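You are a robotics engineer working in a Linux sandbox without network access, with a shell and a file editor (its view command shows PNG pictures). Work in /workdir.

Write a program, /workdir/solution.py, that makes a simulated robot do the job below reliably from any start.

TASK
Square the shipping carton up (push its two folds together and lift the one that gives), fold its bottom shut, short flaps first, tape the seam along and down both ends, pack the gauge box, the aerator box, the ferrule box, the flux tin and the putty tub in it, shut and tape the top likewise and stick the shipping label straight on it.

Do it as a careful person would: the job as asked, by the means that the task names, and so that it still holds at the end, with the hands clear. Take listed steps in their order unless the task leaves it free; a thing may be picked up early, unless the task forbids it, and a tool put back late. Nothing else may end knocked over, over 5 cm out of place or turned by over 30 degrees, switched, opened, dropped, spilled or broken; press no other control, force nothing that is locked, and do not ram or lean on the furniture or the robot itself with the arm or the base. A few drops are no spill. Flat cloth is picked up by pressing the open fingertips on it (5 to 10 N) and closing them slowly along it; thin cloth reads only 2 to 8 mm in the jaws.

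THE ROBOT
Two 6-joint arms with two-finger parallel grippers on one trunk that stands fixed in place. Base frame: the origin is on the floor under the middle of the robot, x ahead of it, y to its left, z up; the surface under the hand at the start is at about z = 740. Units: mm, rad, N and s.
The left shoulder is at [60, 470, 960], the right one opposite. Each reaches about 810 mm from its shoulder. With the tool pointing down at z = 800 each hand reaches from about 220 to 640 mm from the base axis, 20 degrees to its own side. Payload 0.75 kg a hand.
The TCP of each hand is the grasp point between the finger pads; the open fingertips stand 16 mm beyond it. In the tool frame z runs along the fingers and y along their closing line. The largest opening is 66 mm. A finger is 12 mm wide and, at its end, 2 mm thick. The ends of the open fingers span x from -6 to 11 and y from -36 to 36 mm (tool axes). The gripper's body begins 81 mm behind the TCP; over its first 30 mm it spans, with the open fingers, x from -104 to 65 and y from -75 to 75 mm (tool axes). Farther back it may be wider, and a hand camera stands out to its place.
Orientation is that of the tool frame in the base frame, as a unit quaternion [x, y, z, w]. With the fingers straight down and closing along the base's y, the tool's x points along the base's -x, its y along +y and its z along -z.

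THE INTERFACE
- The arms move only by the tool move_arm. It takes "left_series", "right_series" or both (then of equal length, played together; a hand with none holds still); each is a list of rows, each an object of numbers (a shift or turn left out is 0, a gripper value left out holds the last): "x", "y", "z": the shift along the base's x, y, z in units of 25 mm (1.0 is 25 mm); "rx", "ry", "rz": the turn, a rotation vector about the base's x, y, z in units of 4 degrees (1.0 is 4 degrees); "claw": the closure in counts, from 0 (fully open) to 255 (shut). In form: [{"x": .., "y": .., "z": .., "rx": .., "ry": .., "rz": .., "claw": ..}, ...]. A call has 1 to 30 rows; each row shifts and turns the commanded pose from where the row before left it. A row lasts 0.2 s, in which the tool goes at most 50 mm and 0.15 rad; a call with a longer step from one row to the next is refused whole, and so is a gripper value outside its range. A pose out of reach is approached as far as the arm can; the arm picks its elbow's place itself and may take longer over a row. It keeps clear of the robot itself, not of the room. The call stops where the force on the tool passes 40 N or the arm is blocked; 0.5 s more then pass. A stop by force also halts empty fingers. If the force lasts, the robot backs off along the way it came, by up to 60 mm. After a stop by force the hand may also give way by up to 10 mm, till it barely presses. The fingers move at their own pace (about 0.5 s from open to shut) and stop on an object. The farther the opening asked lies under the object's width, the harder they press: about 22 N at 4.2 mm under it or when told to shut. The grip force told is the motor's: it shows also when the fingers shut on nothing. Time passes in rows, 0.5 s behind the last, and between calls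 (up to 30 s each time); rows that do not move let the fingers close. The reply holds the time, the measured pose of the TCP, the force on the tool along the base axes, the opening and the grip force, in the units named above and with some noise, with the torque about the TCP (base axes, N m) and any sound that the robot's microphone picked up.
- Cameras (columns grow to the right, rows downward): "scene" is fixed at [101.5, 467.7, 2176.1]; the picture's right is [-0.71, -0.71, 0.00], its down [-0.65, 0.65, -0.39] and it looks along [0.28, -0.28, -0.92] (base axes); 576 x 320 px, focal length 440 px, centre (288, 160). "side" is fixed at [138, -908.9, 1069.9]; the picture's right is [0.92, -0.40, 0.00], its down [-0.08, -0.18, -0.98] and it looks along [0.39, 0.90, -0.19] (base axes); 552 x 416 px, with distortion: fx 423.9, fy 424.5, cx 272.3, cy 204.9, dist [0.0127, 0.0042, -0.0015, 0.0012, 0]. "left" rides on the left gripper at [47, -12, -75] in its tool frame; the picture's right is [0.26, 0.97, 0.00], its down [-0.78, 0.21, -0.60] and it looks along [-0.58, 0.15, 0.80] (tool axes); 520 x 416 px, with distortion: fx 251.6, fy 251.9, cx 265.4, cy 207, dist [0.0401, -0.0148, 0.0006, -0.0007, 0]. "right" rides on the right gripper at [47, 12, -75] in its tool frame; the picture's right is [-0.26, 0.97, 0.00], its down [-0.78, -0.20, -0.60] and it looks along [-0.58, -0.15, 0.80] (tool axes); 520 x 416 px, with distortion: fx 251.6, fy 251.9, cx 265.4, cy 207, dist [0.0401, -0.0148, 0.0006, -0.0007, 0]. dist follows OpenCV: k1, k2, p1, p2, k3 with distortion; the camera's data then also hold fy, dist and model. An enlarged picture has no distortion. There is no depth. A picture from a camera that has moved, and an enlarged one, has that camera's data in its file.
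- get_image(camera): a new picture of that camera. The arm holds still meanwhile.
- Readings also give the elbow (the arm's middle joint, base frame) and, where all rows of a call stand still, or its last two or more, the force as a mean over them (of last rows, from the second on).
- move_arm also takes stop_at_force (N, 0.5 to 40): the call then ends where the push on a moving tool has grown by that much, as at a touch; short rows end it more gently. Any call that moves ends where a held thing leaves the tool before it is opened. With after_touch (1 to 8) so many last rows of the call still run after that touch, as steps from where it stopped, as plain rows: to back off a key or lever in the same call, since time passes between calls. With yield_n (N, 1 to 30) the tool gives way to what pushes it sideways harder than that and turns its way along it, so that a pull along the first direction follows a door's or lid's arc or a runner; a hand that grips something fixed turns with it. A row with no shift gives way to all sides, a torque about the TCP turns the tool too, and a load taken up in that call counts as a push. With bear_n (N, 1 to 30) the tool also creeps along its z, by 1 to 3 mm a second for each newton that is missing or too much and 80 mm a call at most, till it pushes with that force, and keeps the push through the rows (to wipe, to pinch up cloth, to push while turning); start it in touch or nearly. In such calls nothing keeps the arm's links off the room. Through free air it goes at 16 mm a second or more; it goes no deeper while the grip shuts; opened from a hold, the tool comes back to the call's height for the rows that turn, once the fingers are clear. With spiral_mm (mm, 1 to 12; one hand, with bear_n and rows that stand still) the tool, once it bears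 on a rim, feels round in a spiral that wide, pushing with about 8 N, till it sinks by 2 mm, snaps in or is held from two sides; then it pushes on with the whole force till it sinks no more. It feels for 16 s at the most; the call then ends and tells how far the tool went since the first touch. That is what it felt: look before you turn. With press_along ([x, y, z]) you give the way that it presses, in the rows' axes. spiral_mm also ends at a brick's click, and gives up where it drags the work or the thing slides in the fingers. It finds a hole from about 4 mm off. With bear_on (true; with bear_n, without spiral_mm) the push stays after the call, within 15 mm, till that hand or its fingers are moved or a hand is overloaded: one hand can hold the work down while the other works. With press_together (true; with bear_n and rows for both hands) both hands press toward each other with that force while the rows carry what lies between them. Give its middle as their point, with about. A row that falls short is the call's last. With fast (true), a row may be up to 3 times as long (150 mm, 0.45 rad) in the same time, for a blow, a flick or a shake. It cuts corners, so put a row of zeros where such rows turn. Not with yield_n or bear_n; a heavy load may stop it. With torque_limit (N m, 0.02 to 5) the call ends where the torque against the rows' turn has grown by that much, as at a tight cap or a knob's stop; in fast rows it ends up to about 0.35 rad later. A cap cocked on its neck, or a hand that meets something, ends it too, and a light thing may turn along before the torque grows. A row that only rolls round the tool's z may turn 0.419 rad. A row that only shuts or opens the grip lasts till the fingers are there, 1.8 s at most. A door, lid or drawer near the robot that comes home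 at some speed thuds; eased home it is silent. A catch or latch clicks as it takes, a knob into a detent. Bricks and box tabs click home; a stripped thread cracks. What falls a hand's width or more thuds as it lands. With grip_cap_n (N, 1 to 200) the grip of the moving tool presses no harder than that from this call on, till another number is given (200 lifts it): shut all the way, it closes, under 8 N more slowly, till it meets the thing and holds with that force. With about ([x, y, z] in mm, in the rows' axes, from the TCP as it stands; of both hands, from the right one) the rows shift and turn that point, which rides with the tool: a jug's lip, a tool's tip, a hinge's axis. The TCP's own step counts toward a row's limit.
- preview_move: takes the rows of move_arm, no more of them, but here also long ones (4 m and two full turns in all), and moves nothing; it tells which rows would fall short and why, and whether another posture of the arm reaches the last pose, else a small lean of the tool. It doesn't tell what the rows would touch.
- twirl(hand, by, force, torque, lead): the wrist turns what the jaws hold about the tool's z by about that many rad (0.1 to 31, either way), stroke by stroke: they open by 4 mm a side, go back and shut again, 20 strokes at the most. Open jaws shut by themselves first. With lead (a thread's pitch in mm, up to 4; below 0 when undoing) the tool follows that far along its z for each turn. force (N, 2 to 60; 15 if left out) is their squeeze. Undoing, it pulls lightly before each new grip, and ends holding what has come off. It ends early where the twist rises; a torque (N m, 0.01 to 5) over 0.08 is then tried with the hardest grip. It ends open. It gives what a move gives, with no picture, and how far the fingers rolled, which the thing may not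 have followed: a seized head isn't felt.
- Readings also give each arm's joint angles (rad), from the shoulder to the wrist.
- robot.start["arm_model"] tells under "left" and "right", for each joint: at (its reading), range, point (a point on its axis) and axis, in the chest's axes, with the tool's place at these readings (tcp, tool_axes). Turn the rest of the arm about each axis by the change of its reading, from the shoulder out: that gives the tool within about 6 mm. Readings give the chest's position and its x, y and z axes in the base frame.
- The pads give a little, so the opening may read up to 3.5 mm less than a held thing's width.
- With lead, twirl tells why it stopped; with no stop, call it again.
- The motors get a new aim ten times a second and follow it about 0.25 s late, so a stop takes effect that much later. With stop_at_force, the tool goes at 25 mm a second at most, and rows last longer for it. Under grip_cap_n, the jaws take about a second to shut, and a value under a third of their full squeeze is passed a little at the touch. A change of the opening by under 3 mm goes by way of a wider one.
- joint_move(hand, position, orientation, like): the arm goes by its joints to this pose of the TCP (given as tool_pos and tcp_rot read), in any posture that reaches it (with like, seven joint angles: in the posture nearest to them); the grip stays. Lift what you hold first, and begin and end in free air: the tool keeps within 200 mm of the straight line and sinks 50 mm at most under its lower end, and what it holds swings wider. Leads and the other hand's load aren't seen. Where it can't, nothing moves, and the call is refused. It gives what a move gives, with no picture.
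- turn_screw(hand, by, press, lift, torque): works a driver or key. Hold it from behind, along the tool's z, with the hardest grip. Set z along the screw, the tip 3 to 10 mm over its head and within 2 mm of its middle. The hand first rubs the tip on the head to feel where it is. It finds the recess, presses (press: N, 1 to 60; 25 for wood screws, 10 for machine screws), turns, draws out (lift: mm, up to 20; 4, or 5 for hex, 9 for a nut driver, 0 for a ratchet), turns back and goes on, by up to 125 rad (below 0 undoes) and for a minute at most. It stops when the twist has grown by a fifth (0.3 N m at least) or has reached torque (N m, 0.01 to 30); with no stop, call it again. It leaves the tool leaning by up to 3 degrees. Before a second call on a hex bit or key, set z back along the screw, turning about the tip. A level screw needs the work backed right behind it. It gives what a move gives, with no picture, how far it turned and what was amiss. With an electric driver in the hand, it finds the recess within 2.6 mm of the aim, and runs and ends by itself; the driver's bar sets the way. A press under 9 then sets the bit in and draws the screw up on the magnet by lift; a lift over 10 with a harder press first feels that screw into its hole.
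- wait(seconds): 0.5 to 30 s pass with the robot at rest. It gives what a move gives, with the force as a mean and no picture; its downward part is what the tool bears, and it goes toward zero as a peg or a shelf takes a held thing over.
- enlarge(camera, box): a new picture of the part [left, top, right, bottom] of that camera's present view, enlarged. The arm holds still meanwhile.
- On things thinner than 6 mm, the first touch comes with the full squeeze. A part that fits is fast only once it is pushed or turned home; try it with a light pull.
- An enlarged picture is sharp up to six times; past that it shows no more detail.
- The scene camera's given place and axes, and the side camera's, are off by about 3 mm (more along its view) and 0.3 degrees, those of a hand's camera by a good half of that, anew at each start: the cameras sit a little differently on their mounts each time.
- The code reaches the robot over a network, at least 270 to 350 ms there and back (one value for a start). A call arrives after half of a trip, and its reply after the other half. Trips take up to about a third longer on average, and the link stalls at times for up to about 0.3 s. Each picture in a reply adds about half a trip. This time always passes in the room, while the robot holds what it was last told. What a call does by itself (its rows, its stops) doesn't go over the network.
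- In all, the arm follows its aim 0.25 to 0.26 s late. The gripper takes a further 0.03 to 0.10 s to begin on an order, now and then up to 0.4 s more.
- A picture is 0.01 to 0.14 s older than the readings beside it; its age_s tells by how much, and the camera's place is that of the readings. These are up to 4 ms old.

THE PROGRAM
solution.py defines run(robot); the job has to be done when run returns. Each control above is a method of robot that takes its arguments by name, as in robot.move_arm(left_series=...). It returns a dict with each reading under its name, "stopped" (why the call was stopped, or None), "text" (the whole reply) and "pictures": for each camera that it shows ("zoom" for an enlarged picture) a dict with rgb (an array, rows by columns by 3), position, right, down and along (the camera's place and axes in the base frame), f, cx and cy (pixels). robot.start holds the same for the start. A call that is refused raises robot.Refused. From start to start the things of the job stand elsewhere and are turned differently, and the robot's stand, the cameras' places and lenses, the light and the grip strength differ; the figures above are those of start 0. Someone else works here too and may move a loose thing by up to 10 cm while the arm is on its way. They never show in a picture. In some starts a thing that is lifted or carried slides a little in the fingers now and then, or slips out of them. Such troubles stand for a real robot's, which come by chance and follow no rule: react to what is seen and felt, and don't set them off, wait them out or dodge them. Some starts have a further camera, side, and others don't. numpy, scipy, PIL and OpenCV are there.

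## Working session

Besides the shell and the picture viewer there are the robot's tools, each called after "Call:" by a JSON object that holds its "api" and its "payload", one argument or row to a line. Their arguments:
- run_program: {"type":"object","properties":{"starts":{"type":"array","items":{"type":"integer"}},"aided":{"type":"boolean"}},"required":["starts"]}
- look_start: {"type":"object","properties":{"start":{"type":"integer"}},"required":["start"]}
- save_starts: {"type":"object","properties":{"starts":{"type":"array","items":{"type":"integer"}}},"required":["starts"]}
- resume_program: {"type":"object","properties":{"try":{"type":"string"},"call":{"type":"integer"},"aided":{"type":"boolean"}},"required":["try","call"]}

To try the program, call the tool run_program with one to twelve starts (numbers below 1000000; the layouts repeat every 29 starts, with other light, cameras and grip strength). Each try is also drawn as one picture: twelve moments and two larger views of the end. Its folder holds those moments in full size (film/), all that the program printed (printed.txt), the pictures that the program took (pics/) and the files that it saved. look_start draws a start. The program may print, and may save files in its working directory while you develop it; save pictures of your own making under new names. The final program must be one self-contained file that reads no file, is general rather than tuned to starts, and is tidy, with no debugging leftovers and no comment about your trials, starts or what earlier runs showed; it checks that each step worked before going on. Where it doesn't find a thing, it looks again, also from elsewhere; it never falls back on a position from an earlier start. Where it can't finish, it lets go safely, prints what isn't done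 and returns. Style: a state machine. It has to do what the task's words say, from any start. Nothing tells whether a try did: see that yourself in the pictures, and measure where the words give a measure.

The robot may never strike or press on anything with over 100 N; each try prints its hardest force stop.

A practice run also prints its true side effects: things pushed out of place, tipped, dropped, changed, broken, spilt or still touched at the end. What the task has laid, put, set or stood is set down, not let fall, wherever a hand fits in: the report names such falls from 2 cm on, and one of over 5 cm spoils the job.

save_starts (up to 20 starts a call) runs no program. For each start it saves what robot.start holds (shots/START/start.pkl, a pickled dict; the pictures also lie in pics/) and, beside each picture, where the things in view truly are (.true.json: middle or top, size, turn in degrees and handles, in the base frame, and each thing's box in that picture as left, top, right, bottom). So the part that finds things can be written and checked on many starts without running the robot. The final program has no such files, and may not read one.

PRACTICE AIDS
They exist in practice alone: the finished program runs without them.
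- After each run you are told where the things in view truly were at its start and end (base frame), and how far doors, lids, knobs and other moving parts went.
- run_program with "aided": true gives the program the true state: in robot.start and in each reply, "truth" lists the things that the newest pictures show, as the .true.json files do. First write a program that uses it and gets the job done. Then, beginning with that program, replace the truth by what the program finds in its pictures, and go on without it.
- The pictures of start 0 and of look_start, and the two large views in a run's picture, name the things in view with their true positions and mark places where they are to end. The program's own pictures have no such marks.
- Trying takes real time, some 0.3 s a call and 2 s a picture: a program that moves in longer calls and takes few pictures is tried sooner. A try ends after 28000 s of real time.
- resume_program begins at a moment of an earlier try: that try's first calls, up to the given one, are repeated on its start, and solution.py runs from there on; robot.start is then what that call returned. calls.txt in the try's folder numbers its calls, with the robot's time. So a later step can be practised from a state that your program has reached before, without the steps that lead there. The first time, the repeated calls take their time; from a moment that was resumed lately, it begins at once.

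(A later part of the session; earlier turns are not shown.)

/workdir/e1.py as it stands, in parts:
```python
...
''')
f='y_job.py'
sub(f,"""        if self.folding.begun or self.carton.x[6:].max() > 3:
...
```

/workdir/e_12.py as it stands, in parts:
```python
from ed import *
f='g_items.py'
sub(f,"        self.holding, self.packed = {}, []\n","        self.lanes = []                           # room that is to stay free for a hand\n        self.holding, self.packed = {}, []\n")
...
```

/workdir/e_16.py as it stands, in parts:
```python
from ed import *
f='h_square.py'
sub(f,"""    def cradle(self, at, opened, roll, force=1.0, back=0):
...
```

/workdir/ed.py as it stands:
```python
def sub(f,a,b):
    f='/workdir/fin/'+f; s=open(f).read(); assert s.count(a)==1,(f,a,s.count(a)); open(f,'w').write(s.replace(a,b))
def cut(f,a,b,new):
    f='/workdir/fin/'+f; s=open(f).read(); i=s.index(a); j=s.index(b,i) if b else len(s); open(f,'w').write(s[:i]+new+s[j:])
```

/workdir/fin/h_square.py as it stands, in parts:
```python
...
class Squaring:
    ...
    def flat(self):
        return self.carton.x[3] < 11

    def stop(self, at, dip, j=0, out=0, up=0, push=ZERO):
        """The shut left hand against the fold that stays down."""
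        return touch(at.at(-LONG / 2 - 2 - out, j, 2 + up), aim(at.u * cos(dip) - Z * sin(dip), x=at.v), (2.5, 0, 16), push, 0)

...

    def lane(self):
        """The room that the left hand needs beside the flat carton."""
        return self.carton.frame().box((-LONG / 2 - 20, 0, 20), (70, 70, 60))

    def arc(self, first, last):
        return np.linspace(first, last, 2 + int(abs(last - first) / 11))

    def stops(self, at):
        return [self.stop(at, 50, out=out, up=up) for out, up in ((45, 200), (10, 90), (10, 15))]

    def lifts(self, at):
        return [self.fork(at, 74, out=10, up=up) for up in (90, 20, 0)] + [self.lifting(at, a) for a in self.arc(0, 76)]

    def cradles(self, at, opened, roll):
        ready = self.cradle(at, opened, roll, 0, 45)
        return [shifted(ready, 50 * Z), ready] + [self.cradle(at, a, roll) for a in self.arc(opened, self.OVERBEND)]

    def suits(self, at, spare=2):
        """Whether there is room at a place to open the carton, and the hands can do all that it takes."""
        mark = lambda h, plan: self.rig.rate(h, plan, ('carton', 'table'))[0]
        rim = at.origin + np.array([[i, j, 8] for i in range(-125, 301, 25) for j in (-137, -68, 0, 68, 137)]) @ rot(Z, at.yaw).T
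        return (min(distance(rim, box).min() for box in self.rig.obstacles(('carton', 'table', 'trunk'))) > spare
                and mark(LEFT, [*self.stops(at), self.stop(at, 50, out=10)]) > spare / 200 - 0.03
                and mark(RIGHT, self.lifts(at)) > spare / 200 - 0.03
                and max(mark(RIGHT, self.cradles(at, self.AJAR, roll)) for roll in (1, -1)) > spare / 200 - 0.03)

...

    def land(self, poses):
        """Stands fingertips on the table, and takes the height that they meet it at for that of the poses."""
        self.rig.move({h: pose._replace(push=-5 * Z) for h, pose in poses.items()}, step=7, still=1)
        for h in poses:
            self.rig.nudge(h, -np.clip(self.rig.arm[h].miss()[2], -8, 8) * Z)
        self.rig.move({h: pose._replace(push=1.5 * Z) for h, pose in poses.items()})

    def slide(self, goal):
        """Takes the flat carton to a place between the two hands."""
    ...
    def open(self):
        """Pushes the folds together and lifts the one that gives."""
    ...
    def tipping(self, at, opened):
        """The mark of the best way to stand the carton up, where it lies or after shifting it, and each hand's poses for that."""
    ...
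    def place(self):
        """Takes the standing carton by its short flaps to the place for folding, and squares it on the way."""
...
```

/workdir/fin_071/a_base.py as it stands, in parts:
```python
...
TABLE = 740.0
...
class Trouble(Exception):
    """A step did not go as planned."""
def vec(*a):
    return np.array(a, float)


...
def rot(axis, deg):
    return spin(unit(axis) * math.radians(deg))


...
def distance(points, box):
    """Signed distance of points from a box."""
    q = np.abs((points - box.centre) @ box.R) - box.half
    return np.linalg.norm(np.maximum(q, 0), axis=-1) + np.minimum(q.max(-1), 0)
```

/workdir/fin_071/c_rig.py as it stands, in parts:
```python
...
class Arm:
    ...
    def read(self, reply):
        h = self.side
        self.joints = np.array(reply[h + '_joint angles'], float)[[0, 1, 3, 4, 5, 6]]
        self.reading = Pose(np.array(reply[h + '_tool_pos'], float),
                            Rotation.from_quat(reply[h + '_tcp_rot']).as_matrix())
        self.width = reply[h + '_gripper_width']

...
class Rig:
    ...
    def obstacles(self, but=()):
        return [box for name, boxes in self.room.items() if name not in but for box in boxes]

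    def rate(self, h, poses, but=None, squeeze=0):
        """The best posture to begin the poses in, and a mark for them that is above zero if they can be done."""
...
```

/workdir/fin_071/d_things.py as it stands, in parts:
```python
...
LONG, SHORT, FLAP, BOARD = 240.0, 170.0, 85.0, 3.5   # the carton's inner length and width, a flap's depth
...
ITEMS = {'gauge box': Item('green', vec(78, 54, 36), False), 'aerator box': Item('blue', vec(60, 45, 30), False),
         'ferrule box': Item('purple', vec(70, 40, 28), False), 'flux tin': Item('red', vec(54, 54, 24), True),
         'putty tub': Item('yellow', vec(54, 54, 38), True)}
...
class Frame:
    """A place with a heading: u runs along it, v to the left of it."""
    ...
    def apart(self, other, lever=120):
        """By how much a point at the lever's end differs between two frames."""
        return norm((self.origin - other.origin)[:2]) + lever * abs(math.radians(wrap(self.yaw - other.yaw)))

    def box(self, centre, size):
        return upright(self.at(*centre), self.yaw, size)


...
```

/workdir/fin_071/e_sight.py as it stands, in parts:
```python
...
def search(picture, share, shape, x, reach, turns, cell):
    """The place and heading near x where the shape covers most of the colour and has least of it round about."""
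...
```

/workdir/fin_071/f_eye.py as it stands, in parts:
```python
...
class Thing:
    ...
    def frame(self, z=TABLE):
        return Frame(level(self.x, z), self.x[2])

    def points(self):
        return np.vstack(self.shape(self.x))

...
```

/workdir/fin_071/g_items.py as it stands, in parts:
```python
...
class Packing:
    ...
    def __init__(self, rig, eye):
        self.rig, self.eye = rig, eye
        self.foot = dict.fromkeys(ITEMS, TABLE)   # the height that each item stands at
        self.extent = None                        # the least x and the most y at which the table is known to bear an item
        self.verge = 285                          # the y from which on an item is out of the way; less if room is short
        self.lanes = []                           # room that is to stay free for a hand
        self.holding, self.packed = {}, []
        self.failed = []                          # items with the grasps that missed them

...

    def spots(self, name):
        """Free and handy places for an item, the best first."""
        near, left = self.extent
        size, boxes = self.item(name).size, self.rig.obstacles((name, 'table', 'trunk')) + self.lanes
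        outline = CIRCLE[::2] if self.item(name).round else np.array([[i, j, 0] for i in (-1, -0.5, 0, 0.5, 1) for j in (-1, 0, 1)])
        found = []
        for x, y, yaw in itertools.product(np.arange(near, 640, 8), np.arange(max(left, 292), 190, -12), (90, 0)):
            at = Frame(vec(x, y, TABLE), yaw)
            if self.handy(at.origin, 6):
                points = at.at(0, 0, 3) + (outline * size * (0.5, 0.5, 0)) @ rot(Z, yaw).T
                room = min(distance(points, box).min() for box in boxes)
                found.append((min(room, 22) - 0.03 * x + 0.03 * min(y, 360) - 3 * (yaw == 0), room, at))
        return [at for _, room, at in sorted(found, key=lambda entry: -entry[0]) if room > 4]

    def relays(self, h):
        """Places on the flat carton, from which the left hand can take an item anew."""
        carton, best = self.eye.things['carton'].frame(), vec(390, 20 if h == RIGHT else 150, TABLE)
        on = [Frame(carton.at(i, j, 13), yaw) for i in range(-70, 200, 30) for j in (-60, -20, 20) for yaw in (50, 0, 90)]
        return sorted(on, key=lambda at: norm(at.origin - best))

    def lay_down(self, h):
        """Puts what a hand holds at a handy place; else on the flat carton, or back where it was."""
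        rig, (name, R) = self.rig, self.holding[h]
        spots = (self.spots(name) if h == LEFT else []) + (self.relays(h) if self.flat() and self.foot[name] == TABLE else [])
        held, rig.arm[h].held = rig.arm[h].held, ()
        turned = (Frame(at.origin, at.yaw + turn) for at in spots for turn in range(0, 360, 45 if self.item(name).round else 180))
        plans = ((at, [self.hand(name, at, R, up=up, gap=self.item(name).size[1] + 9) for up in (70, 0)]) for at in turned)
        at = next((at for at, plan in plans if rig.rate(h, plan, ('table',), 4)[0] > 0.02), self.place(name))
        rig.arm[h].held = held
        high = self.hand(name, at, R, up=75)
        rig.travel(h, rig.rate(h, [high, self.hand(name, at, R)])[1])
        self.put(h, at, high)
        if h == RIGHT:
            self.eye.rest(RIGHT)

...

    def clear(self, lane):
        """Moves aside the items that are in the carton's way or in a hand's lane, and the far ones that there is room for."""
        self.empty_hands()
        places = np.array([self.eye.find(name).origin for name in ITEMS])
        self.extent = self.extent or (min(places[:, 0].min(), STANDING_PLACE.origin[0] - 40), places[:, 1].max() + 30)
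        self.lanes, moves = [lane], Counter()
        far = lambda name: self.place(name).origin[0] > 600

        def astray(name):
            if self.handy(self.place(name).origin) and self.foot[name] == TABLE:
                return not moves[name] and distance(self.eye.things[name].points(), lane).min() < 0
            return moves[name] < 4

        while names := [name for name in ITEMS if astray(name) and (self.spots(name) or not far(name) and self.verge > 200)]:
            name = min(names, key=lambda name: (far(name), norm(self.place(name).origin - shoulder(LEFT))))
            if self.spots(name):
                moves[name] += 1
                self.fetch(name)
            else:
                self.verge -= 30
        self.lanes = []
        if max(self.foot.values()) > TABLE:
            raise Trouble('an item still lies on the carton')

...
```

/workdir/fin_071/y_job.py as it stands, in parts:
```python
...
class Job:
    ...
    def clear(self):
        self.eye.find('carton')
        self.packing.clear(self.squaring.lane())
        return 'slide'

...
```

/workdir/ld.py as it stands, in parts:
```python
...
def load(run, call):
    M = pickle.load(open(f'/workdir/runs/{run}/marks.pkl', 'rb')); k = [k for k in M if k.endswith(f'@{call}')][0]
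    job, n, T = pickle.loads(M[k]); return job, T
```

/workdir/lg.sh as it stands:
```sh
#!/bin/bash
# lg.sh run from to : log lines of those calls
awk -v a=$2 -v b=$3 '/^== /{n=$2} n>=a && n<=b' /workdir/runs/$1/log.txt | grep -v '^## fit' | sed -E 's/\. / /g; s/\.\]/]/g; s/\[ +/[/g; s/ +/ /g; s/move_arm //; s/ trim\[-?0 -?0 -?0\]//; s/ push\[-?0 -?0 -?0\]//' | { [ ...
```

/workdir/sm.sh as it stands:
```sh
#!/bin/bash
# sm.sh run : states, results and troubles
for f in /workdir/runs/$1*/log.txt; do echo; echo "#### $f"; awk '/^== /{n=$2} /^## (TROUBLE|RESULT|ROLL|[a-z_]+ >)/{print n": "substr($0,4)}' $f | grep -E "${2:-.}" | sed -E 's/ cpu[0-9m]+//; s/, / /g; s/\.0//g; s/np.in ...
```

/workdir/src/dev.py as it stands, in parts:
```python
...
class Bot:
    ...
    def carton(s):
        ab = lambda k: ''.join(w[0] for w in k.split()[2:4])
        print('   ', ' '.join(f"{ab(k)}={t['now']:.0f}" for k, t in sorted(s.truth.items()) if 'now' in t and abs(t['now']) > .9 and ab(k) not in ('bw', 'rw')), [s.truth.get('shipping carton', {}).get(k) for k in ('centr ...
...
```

```bash
cd /workdir && cat > e_17.py <<'E'
from ed import *
f='h_square.py'
cut(f,"    def lane(self):","    def arc(self","""    def lanes(self):
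        \"\"\"The room that the left hand needs beside the flat carton, where it lies and where it is best opened.\"\"\"
        return [self.carton.frame().box((-LONG / 2 - 20, 0, 20), (70, 70, 60)),
                self.site(*ITEMS).box((-LONG / 2 - 85, 0, 20), (190, 100, 60))]

""")
cut(f,"    def suits(self","    def land(self",'''    def suits(self, at, spare, *but):
        """Whether there is room at a place to open the carton, and the hands can do all that it takes."""
        mark = lambda h, plan: self.rig.rate(h, plan, ('carton', 'table', *but))[0]
        rim = at.origin + np.array([[i, j, 8] for i in range(-125, 301, 25) for j in (-137, -68, 0, 68, 137)]) @ rot(Z, at.yaw).T
        return (min(distance(rim, box).min() for box in self.rig.obstacles(('carton', 'table', 'trunk', *but))) > spare
                and mark(LEFT, [*self.stops(at), self.stop(at, 50, out=10)]) > spare / 200 - 0.03
                and mark(RIGHT, self.lifts(at)) > spare / 200 - 0.03
                and max(mark(RIGHT, self.cradles(at, self.AJAR, roll)) for roll in (1, -1)) > spare / 200 - 0.03)

    def site(self, *but):
        """The nearest to the best place for opening the carton and standing it up that has room for it, some things left aside."""
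        now = self.carton.frame()
        sites = [Frame(vec(x, y, TABLE), yaw) for x in range(495, 400, -15) for y in range(-70, 111, 15)
                 for yaw in (-90, -97, -83, -104, -76)]

        def cost(at):
            return (abs(at.origin[0] - 480) + 0.3 * abs(at.origin[1] + 40) + 3 * abs(at.yaw + 90)
                    + (-25 * (1 + len(self.tried)) if at is now else 40 * sum(at.apart(other) < 1 for other in self.tried)))

        def good(at):
            nearby = [] if at is now else [Frame(at.origin + 5 * k * X, at.yaw + 3 * k) for k in (-1, 1)]
            return self.suits(at, 10 if nearby else 4, *but) and all(map(fair, [*nearby, Frame(at.at(-25, 0), at.yaw)]))

        def fair(at):
            return self.suits(at, 2, *but)

        for fits in (good, fair):
            for at in sorted([now] + sites, key=cost):
                if fits(at) and (but or self.tipping(at, 92)[0] > 0):
                    return at
        if self.suits(now, -4, *but):
            return now
        raise Trouble('there is no room to open the carton')

''')
sub('y_job.py',"self.squaring.lane())","self.squaring.lanes())")
f='g_items.py'
sub(f,"def clear(self, lane):","def clear(self, lanes):")
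sub(f,"self.lanes, moves = [lane], Counter()","self.lanes, moves = lanes, Counter()")
sub(f,"return not moves[name] and distance(self.eye.things[name].points(), lane).min() < 0","return not moves[name] and any(distance(self.eye.things[name].points(), lane).min() < 0 for lane in lanes)")
E
python3 e_17.py; time (seq 0 28 | xargs -P 2 -n 5 timeout 550 python3 dry2.py | grep -v JUMP | sed -E 's/fold2?\(arms=3\)//g; s/take_gun\(r:gun=3\)//; s/take_label\(r:table=-3\)//' | sort -n)
```

```text
0 t1249 ga[340, 374] pu[476, 470] fe[580, 470] site[480, 35, -90] | square(limr=-0.03)    
1 t1273 pu[340, 327] ae[412, 327] fe[484, 327] fl[340, 327] site[480, -40, -90] |   
2 t1227 ga[580, 354] pu[580, 258] fe[340, 354] site[480, -40, -90] |   
3 t1177 ga[305, 344] fe[377, 332] site[452, 60, -105] |    
4 t1259 ga[468, 418] ae[468, 334] fe[340, 418] site[480, -10, -90] |    
5 t1297 ae[339, 378] fe[339, 306] pu[523, 378] ga[603, 378] site[480, -10, -90] |   
6 t1228 pu[303, 407] fe[391, 359] site[480, 35, -104] |    
7 t1185 fe[329, 483] ae[569, 375] site[475, 35, -90] |    
8 t1259 ga[340, 409] fe[340, 313] fl[508, 409] pu[580, 361] site[480, 5, -90] |    
9 t1245 fe[580, 339] ga[588, 255] fl[444, 339] site[480, -40, -90] |   
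10 t1236 fe[543, 385] ae[615, 385] pu[383, 301] site[480, 5, -90] |   
11 t1237 ga[520, 366] pu[600, 366] fl[584, 282] site[480, -10, -90] |   
12 t1253 ga[428, 372] pu[580, 372] fe[572, 288] site[480, -40, -90] negrtake_label |   
13 t1238 ga[325, 462] fe[325, 366] pu[485, 354] site[465, -10, -90] |    
14 t1339 fl[340, 387] ae[340, 303] ga[420, 387] fe[412, 291] site[465, 5, -104] negrtake_label |    
15 t1193 pu[423, 397] fe[575, 397] site[488, -7, -87] negrtake_label |   
16 t1248 ga[340, 488] fl[420, 488] fe[524, 356] pu[596, 404] site[425, 85, -90] | square(limr=-0.07)    
17 t1184 fe[383, 397] site[465, 35, -104] |    
18 t1221 ga[340, 294] fe[476, 414] fl[340, 414] site[480, -10, -90] |    
19 t1261 ga[420, 380] pu[340, 380] fe[588, 380] site[480, -40, -90] |   
20 t1237 ga[395, 388] pu[387, 304] fe[579, 388] site[480, -10, -90] |   
21 t1246 ga[300, 392] fl[300, 296] pu[452, 404] site[480, -10, -90] negrtake_label |    
22 t1285 ga[318, 332] fl[502, 464] pu[502, 380] site[465, -10, -90] negrtake_label |    
23 t1241 ga[393, 331] pu[321, 319] fe[513, 451] site[465, 5, -104] |    
24 t177 ga[338, 303] fl[410, 303] pu[482, 303] ae[415, -45] ae[415, -45] ae[415, -45] ae[415, -45] TROUBLE clear: an item still lies on the carton |
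25 t1215 ga[314, 439] fe[314, 343] site[449, -13, -91] |   
26 t1198 ga[291, 432] pu[379, 432] site[443, 22, -84] |   
27 t1279 fl[340, 527] ae[340, 443] ga[340, 347] fe[412, 407] site[465, 35, -97] |    
28 t1224 ae[282, 514] fl[282, 358] neglclear site[465, 35, -104] negrtake_label |    
real	1m48.185s
user	3m31.463s
sys	0m0.257s
```

```bash
cd /workdir && ./sm.sh 071 'TROUBLE|inspect \(|askew|take_gun > take|turn > turn|take_label > take' 170 | grep -v "no good way" | grep -v '^$' | sed 's/#### .workdir.runs./#/; s/{.*//'
```

```text
#071_start203/log.txt
299: take_gun > take_gun 13:03 [378 -55 -21 91 80 86 53 54] bb=53 bt=1 fb=53 lb=93 lw=92 rb=97 [[342 -137 876] -21 90]
378: RESULT inspect ((1) [(40) (40)]) 
646: RESULT inspect ((1) [(40) (40)]) 
688: RESULT askew 0.2396718672776572 
#071_start205/log.txt
349: RESULT inspect ((1) [(40) (40)]) 
645: RESULT inspect ((1) [(40) (40)]) 
689: RESULT askew -0.17401999592181028 
#071_start206/log.txt
152: TROUBLE square a move was cut short: stopped in row 14 (left hand): the force on the tool passed its limit at 40 N (the reading lw=31 [[471 89 751] -104 4]
209: TROUBLE square a move was cut short: stopped in row 7 (right hand): the force on the tool passed its limit at 40 N (the reading lw=134 [[452 57 781] -103 19]
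#071_start207/log.txt
137: TROUBLE slide a move was cut short: stopped in row 3 (right hand): the force on the tool passed its limit at 42 N (the reading lw=2 [[444 -34 742] -97 0]
357: RESULT inspect ((1) [(40) (40)]) 
640: RESULT inspect ((1) [(40) (40)]) 
685: RESULT askew 0.4766528178014724 
#071_start208/log.txt
375: RESULT inspect ((1) [(40) (40)]) 
442: TROUBLE pack the fingers missed the aerator box bb=90 bt=-58 fb=90 ft=-56 lb=90 lw=88 rb=90 [[401 -25 792] 180 90]
668: RESULT inspect ((1) [(40) (40)]) 
711: RESULT askew 0.20769834111995067 
#071_start210/log.txt
106: TROUBLE clear the aerator box has slipped out of the fingers lw=2 [[475 35 742] -90 0]
350: RESULT inspect ((1) [(40) (40)]) 
564: TROUBLE take_gun a move was cut short: stopped in row 9 (right hand): the held thing left the tool; the commanded pose is now the bb=90 bt=48 fb=90 ft=49 lb=90 lt=94
639: RESULT inspect ((1) [(40) (40)]) 
684: RESULT askew 0.24435972026475383 
#071_start211/log.txt
69: TROUBLE calibrate a move was cut short: stopped (right hand): the arm was blocked (arm near the robot's body); the commanded pose lw=2 [[478 -64 742] -100 0]
387: RESULT inspect ((1) [(40) (40)]) 
660: RESULT inspect ((1) [(40) (40)]) 
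700: RESULT askew -06459488539093172 
#071_start212/log.txt
92: TROUBLE clear the fingers missed the ferrule box lw=2 [[414 -94 742] -96 0]
387: TROUBLE stow_gun a move was cut short: stopped in row 1 (right hand): the held thing left the tool; the commanded pose is now the bb=90 bt=2 fb=90 ft=1 lb=92 lw=88 r
427: RESULT inspect ((1) [(40) (40)]) 
644: TROUBLE take_gun a move was cut short: stopped in row 9 (right hand): the held thing left the tool; the commanded pose is now the bb=90 bt=49 fb=90 ft=48 lb=90 lt=96
721: RESULT inspect ((1) [(40) (40)]) 
766: RESULT askew 0.2497079577792718 
#071_start213/log.txt
360: RESULT inspect ((1) [(40) (40)]) 
628: RESULT inspect ((1) [(40) (40)]) 
671: RESULT askew -0.8665242559018154 
#071_start217/log.txt
412: RESULT inspect ((1) [(40) (40)]) 
717: RESULT inspect ((1) [(40) (40)]) 
731: take_label > take_label 13:30 [378 -55 -21 92 83 84 90 89] bb=90 bt=90 fb=90 ft=90 lb=90 lt=96 lw=88 rb=90 rt=90 [[349 -138 792] 159 90]
781: RESULT askew -0.41129165946577473 
#071_start219/log.txt
379: RESULT inspect ((1) [(40) (40)]) 
444: TROUBLE pack the fingers missed the aerator box bb=90 bt=-58 fb=90 ft=-61 lb=92 lw=88 rb=90 [[385 -34 792] 180 90]
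612: TROUBLE take_gun the tape gun does not keep its place bb=90 bt=49 fb=90 ft=48 lb=90 lt=95 lw=88 rb=90 rt=89 [[355 -171 792] 152 90]
632: TROUBLE take_gun the tape gun does not keep its place bb=90 bt=49 fb=90 ft=48 lb=90 lt=95 lw=88 rb=90 rt=89 [[355 -171 792] 152 90]
724: RESULT inspect ((1) [(40) (40)]) 
769: RESULT askew 0.13250007781989126 
#071_start225/log.txt
91: TROUBLE clear the fingers missed the gauge box lw=2 [[425 100 742] -87 0]
184: TROUBLE square a move was cut short: stopped in row 14 (right hand): the force on the tool passed its limit at 40 N (the readin lw=34 [[410 118 747] -83 3]
204: TROUBLE square the carton has slipped from under the fingers lw=25 [[409 117 742] -83 0]
```

```bash
cd /workdir && cat > e_18.py <<'E'
from ed import *
f='h_square.py'
cut(f,"    def lanes(self):","    def arc(self","""    def lanes(self):
        \"\"\"The room that the left hand needs beside the flat carton, and what it and the carton would like where that is best opened.\"\"\"
        site = self.site(*ITEMS)
        return (self.carton.frame().box((-LONG / 2 - 20, 0, 20), (70, 70, 60)),
                [site.box((-LONG / 2 - 85, 0, 20), (190, 100, 60)), site.box((-LONG / 2 - 35, 0, 20), (90, 280, 60))])

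""")
sub(f,"""        rim = at.origin + np.array([[i, j, 8] for i in range(-125, 301, 25) for j in (-137, -68, 0, 68, 137)]) @ rot(Z, at.yaw).T
""","""        rim = np.array([at.at(i, j, max(8, -135 - i)) for i in range(-175, 301, 25) for j in np.linspace(-137, 137, 7)])
""")
sub('y_job.py',"self.squaring.lanes())","*self.squaring.lanes())")
f='g_items.py'
sub(f,"""        self.lanes = []                           # room that is to stay free for a hand
""","""        self.lanes, self.wished = [], []          # room that has to stay free, and room that had better
""")
sub(f,"def spots(self, name):","def spots(self, name, *avoid):")
sub(f,"+ self.lanes\n","+ [*self.lanes, *avoid]\n")
sub(f,"""        spots = (self.spots(name) if h == LEFT else []) + (self.relays(h) if self.flat() and self.foot[name] == TABLE else [])
""","""        spots = self.spots(name, *self.wished) + self.spots(name) if h == LEFT else []
        spots += self.relays(h) if self.flat() and self.foot[name] == TABLE else []
""")
sub(f,"def clear(self, lanes):","def clear(self, lane, wished):")
sub(f,"self.lanes, moves = lanes, Counter()","self.lanes, self.wished, moves = [lane], wished, Counter()")
sub(f,"""        far = lambda name: self.place(name).origin[0] > 600
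""","""        far = lambda name: self.place(name).origin[0] > 600
        within = lambda name, *boxes: any(distance(self.eye.things[name].points(), box).min() < 0 for box in boxes)
""")
sub(f,"return not moves[name] and any(distance(self.eye.things[name].points(), lane).min() < 0 for lane in lanes)","return not moves[name] and (within(name, lane) or within(name, *wished) and self.spots(name, *wished))")
sub(f,"        self.lanes = []\n        if max","        self.lanes, self.wished = [], []\n        if max")
E
python3 e_18.py; grep -n "class Frame" -A32 fin/d_things.py; cat > t73.py <<'E'
exec(open('ld.py').read())
import re
for f in sorted(glob.glob('runs/07[01]_start*/log.txt')+glob.glob('runs/068_start*/log.txt')):
    run=f[5:-8]
    call=int(re.search(r'MARK slide@(\d+)',open(f).read())[1])
    job,T=load(run,call); q=job.squaring; q.tried=[]; rig=job.rig
    mark = lambda h, plan: rig.rate(h, plan, ('carton', 'table'))[0]
    t=time.process_time(); s0=q.site(*ITEMS); at=q.site(); t=time.process_time()-t; dr=Frame(at.at(-25,0),at.yaw)
    print(run,int(run[9:])%29,s0.origin[:2],round(s0.yaw),at.origin[:2],round(at.yaw),f'L {mark(LEFT,[*q.stops(at),q.stop(at,50,out=10)]):.2f} lift {mark(RIGHT,q.lifts(at)):.2f} cr',*[f'{mark(RIGHT,q.cradles(k,20,r)):.2f}' for k in (at,dr) for r in(1,-1)],f'tip {q.tipping(at,92)[0]:.2f} t{t:.0f}')
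E
python3 t73.py | sort -k2 -n
```

```text
26:class Frame:
27-    """A place with a heading: u runs along it, v to the left of it."""
28-
29-    def __init__(self, origin, yaw):
30-        self.origin, self.yaw = np.asarray(origin, float), float(yaw)
31-        self.u, self.v = heading(yaw), heading(yaw + 90)
32-
33-    def at(self, i, j, z=0.0):
34-        return self.origin + i * self.u + j * self.v + z * Z
35-
36-    def of(self, p):
37-        return (p - self.origin) @ rot(Z, self.yaw)
38-
39-    def toward(self, other, t):
40-        return Frame(self.origin + t * (other.origin - self.origin), self.yaw + t * wrap(other.yaw - self.yaw))
41-
42-    def apart(self, other, lever=120):
43-        """By how much a point at the lever's end differs between two frames."""
44-        return norm((self.origin - other.origin)[:2]) + lever * abs(math.radians(wrap(self.yaw - other.yaw)))
45-
46-    def box(self, centre, size):
47-        return upright(self.at(*centre), self.yaw, size)
48-
49-
50-# A shape turns numbers (x, y, heading, ...) into convex parts, each given by its corners.
51-
52-def carton_parts(centre, a, w, t, skew, upper, lower):
53-    """Long walls along a and facing w, the short ones at the skew to them; t points to the upper flaps."""
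54-    b, n = a * cos(skew) + w * sin(skew), w * cos(skew) - a * sin(skew)
55-    walls = [(-LONG / 2 * a, b, n, SHORT, SHORT_WALL), (LONG / 2 * a, b, -n, SHORT, SHORT_WALL),
56-             (-SHORT / 2 * b, a, -w, LONG, LONG_WALL), (SHORT / 2 * b, a, w, LONG, LONG_WALL)]
57-    parts = []
58-    for (middle, along, out, length, height), *bends in zip(walls, upper, lower):
068_start118 2 [480. -40.] -90 [450. -55.] -90 L 0.12 lift 0.18 cr 0.11 0.27 0.12 0.27 tip 0.23 t0
068_start119 3 [456.4  63.9] -105 [456.4  63.9] -105 L 0.13 lift 0.26 cr 0.08 0.27 0.07 0.11 tip 0.13 t2
068_start114 27 [465.  50.] -97 [465.  50.] -97 L 0.12 lift 0.19 cr 0.10 0.25 0.05 0.08 tip 0.14 t1
068_start115 28 [465.  50.] -104 [465.  50.] -104 L 0.07 lift 0.20 cr 0.09 0.27 0.08 0.17 tip 0.21 t2Traceback (most recent call last):
  File "/workdir/t73.py", line 5, in <module>
    call=int(re.search(r'MARK slide@(\d+)',open(f).read())[1])
             ~~~~~~~~~~~~~~~~~~~~~~~~~~~~~~~~~~~~~~~~~~~~~^^^
TypeError: 'NoneType' object is not subscriptable
```

```bash
cd /workdir && ./lg.sh 071_start219 592 640 | grep -E "spot|MARK|TROUBLE" | cut -c1-200; awk '/^== /{n=$2} n>=596 && n<=603' runs/071_start219/log.txt | grep -E "^==|fit"; ./lg.sh 071_start207 130 138 | cut -c1-330; Q=1 ./lg.sh 071_start211 64 76 | cut -c1-330;  grep "spot carton" runs/071_start211/log.txt | head -8
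```

```text
593 enlarge scene |## spot carton True [396.7 -93.3 -27.7 92.2 68.3 83.5 47.9 48.8] true [355.0, -171.0, 792.0] 152.0 bb=90 bt=49 fb=90 ft=48 lb=90 lt=95 lw=88 rb=90 rt=89 
594 enlarge scene |## spot gun True [355.2 -410.5 9.9] true None None 
598 enlarge right |## spot gun True [364.5 -426.8 18.4] true None None 
599 enlarge scene |## spot gun True [388.5 -460 35.6] true None None 
604 enlarge right |## spot gun True [363.3 -426.1 18.2] true None None 
605 enlarge scene |## spot gun True [356.4 -413.7 11.4] true None None 
608 enlarge right |## spot gun True [364 -426 18.2] true None None 
609 enlarge scene |## spot gun True [356.9 -414.7 11.8] true None None 
612 enlarge right |## spot gun True [363.8 -425.9 18.2] true None None  |## TROUBLE take_gun the tape gun does not keep its place bb=90 bt=49 fb=90 ft=48 lb=90 lt=95 lw=88 rb=90 rt=89 [[355.0, -171.0,
614 wait t1432.0 |## MARK take_gun@614
616 enlarge scene |## spot carton True [396.6 -93.3 -27.7 92.2 62.7 81.8 47.7 48.6] true [355.0, -171.0, 792.0] 152.0 bb=90 bt=49 fb=90 ft=48 lb=90 lt=95 lw=88 rb=90 rt=89 
617 enlarge scene |## spot gun True [356.7 -414.2 11.6] true None None 
620 enlarge right |## spot gun True [364.1 -426 18.2] true None None 
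621 enlarge scene |## spot gun True [356.3 -413.2 11.1] true None None 
624 enlarge right |## spot gun True [363.9 -425.9 18.1] true None None 
625 enlarge scene |## spot gun True [356 -412.5 10.8] true None None 
628 enlarge right |## spot gun True [363.8 -426 18.1] true None None 
629 enlarge scene |## spot gun True [356.4 -413.5 11.3] true None None 
632 enlarge right |## spot gun True [364 -425.8 18.2] true None None  |## TROUBLE take_gun the tape gun does not keep its place bb=90 bt=49 fb=90 ft=48 lb=90 lt=95 lw=88 rb=90 rt=89 [[355.0, -171.0, 7
634 wait t1469.4 |## MARK take_gun@634
636 enlarge scene |## spot carton True [396.6 -93.3 -27.7 92.2 61.4 80.5 47.6 48.7] true [355.0, -171.0, 792.0] 152.0 bb=90 bt=49 fb=90 ft=48 lb=90 lt=95 lw=88 rb=90 rt=89 
637 enlarge scene |## spot gun True [357 -414.8 11.9] true None None 
640 enlarge right |## spot gun True [363.7 -425.9 18.2] true None None 
== 596 move_arm 3 r t1393.8
== 597 move_arm 8 r t1396.2
== 598 enlarge right
## fit [ 364.5 -426.8   18.4] match 0.62 seen 0.55
== 599 enlarge scene
## fit [ 388.5 -460.    35.6] match 0.68 seen 0.46
== 600 move_arm 30 r t1404.2
== 601 move_arm 30 r t1411.2
== 602 move_arm 6 r t1413.2
== 603 move_arm 8 r t1415.6

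130 13 r t259.1 | r p[402 -296 829] miss[-1 1 2] r0 F[-6 -0 2] w65.9
131 enlarge scene
132 4 lr t261.4 | l p[462 117 754] miss[2 -0 0] r0 F[-8 8 2] w0.2 | r p[403 -315 753] miss[-0 0 0] r0 F[2 2 3] w65.9
133 2 l t262.6 | l p[465 114 754] miss[-1 3 -0] r0 trim[2 -0 0] F[-8 7 3] w0.2
134 4 lr t264.2 | l p[464 115 740] miss[0 2 2] r0 trim[2 -0 0] F[-6 6 4] push[0 0 -5] w0.2 | r p[401 -316 743] miss[2 1 -1] r0 F[-6 -2 20] push[0 0 -5] w64.3
135 1 lr t265.3 | l p[465 114 739] miss[-1 3 3] r0 trim[2 -0 -2] F[-4 5 1] push[0 0 2] w0.2 | r p[401 -315 743] miss[2 1 -1] r0 trim[0 0 1] F[-6 -2 12] push[0 0 2] w64.3
136 4 lr t266.9 | l p[458 97 743] miss[5 11 1] r1 trim[2 -0 -2] F[-8 10 3] push[-1 -4 -0] w0.2 | r p[402 -315 743] miss[2 9 -1] r2 trim[0 0 1] F[-23 -18 23] push[1 4 -0] w63.2
137 9 lr t268.2 | l p[461 99 743] miss[17 43 1] r9 trim[2 -0 -2] F[5 -4 0] push[0 -4 -0] w0.2 | r p[403 -314 743] miss[77 38 -1] r10 trim[0 0 1] F[0 1 3] push[-0 4 -0] w64.7 | !! stopped in row 3 (right hand): the force on the tool passed its limit at 42 N (the readings are from after the stop); the commanded pose is now the mea
138 get_image side

64 enlarge right
65 29 r t137.1 | r p[348 -244 912] miss[-1 -1 0] r1 F[3 4 -1] w66.0 q[0.9 -0.15 2.64 -2.16 0.49 0.04]
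66 wait t138.4
67 enlarge right
68 30 r t145.5 | r p[196 -302 810] miss[5 14 9] r9 F[-0 2 2] w66.0 q[0.54 -0.1 2.67 0.63 0.62 0.16] | !! right hand out of reach, approached as far as the arm can: row 29 (row 29: the arm would meet the robot's body; short by 5.0 mm and 0.052 rad)
69 joint_move t146.8 | r p[197 -301 811] miss[-1 -1 -0] r1 F[-0 -1 1] w66.0 q[0.53 -0.1 2.67 0.65 0.62 0.16] | !! stopped (right hand): the arm was blocked (arm near the robot's body); the commanded pose is now the measured one |## TROUBLE calibrate a move was cut short: stopped (right hand): the arm was blocked (arm near the ro
70 get_image side
71 enlarge side |## lw=2 [[478.0, -64.0, 742.0], -100.0, 0]
72 wait t149.0 |## MARK calibrate@72
73 enlarge scene |## spot carton True [479.7 -55.5 -100.7 2.4] true [478.0, -64.0, 742.0] -100.0 lw=2 
74 19 lr t154.2 | l p[212 401 985] miss[0 0 0] r0 F[-0 -0 -0] w65.8 q[0.41 -0.63 2.33 -0.01 1.44 -1.15] | r p[474 -290 916] miss[-0 -1 0] r0 F[-10 0 -0] w66.0 q[0.09 0.59 1.35 0.71 1.61 -0.19]
75 wait t155.5
76 enlarge right
## spot carton True [ 479.5  -55.7 -100.7    2.1] true None None lw=2 
## spot carton True [ 479.5  -55.5 -100.7    2.1] true [478.0, -64.0, 742.0] -100.0 lw=2 
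## spot carton True [ 479.6  -55.5 -100.7    2.2] true [478.0, -64.0, 742.0] -100.0 lw=2 
## spot carton True [ 479.6  -55.4 -100.7    2.3] true [478.0, -64.0, 742.0] -100.0 lw=2 
## spot carton True [ 479.7  -55.4 -100.7    2.3] true [478.0, -64.0, 742.0] -100.0 lw=2 
## spot carton True [ 479.7  -55.5 -100.7    2.4] true [478.0, -64.0, 742.0] -100.0 lw=2 
## spot carton True [ 479.7  -55.4 -100.7    2.5] true [478.0, -64.0, 742.0] -100.0 lw=2 
## spot carton True [ 479.7  -55.4 -100.7    2.5] true [478.0, -64.0, 742.0] -100.0 lw=2 
```

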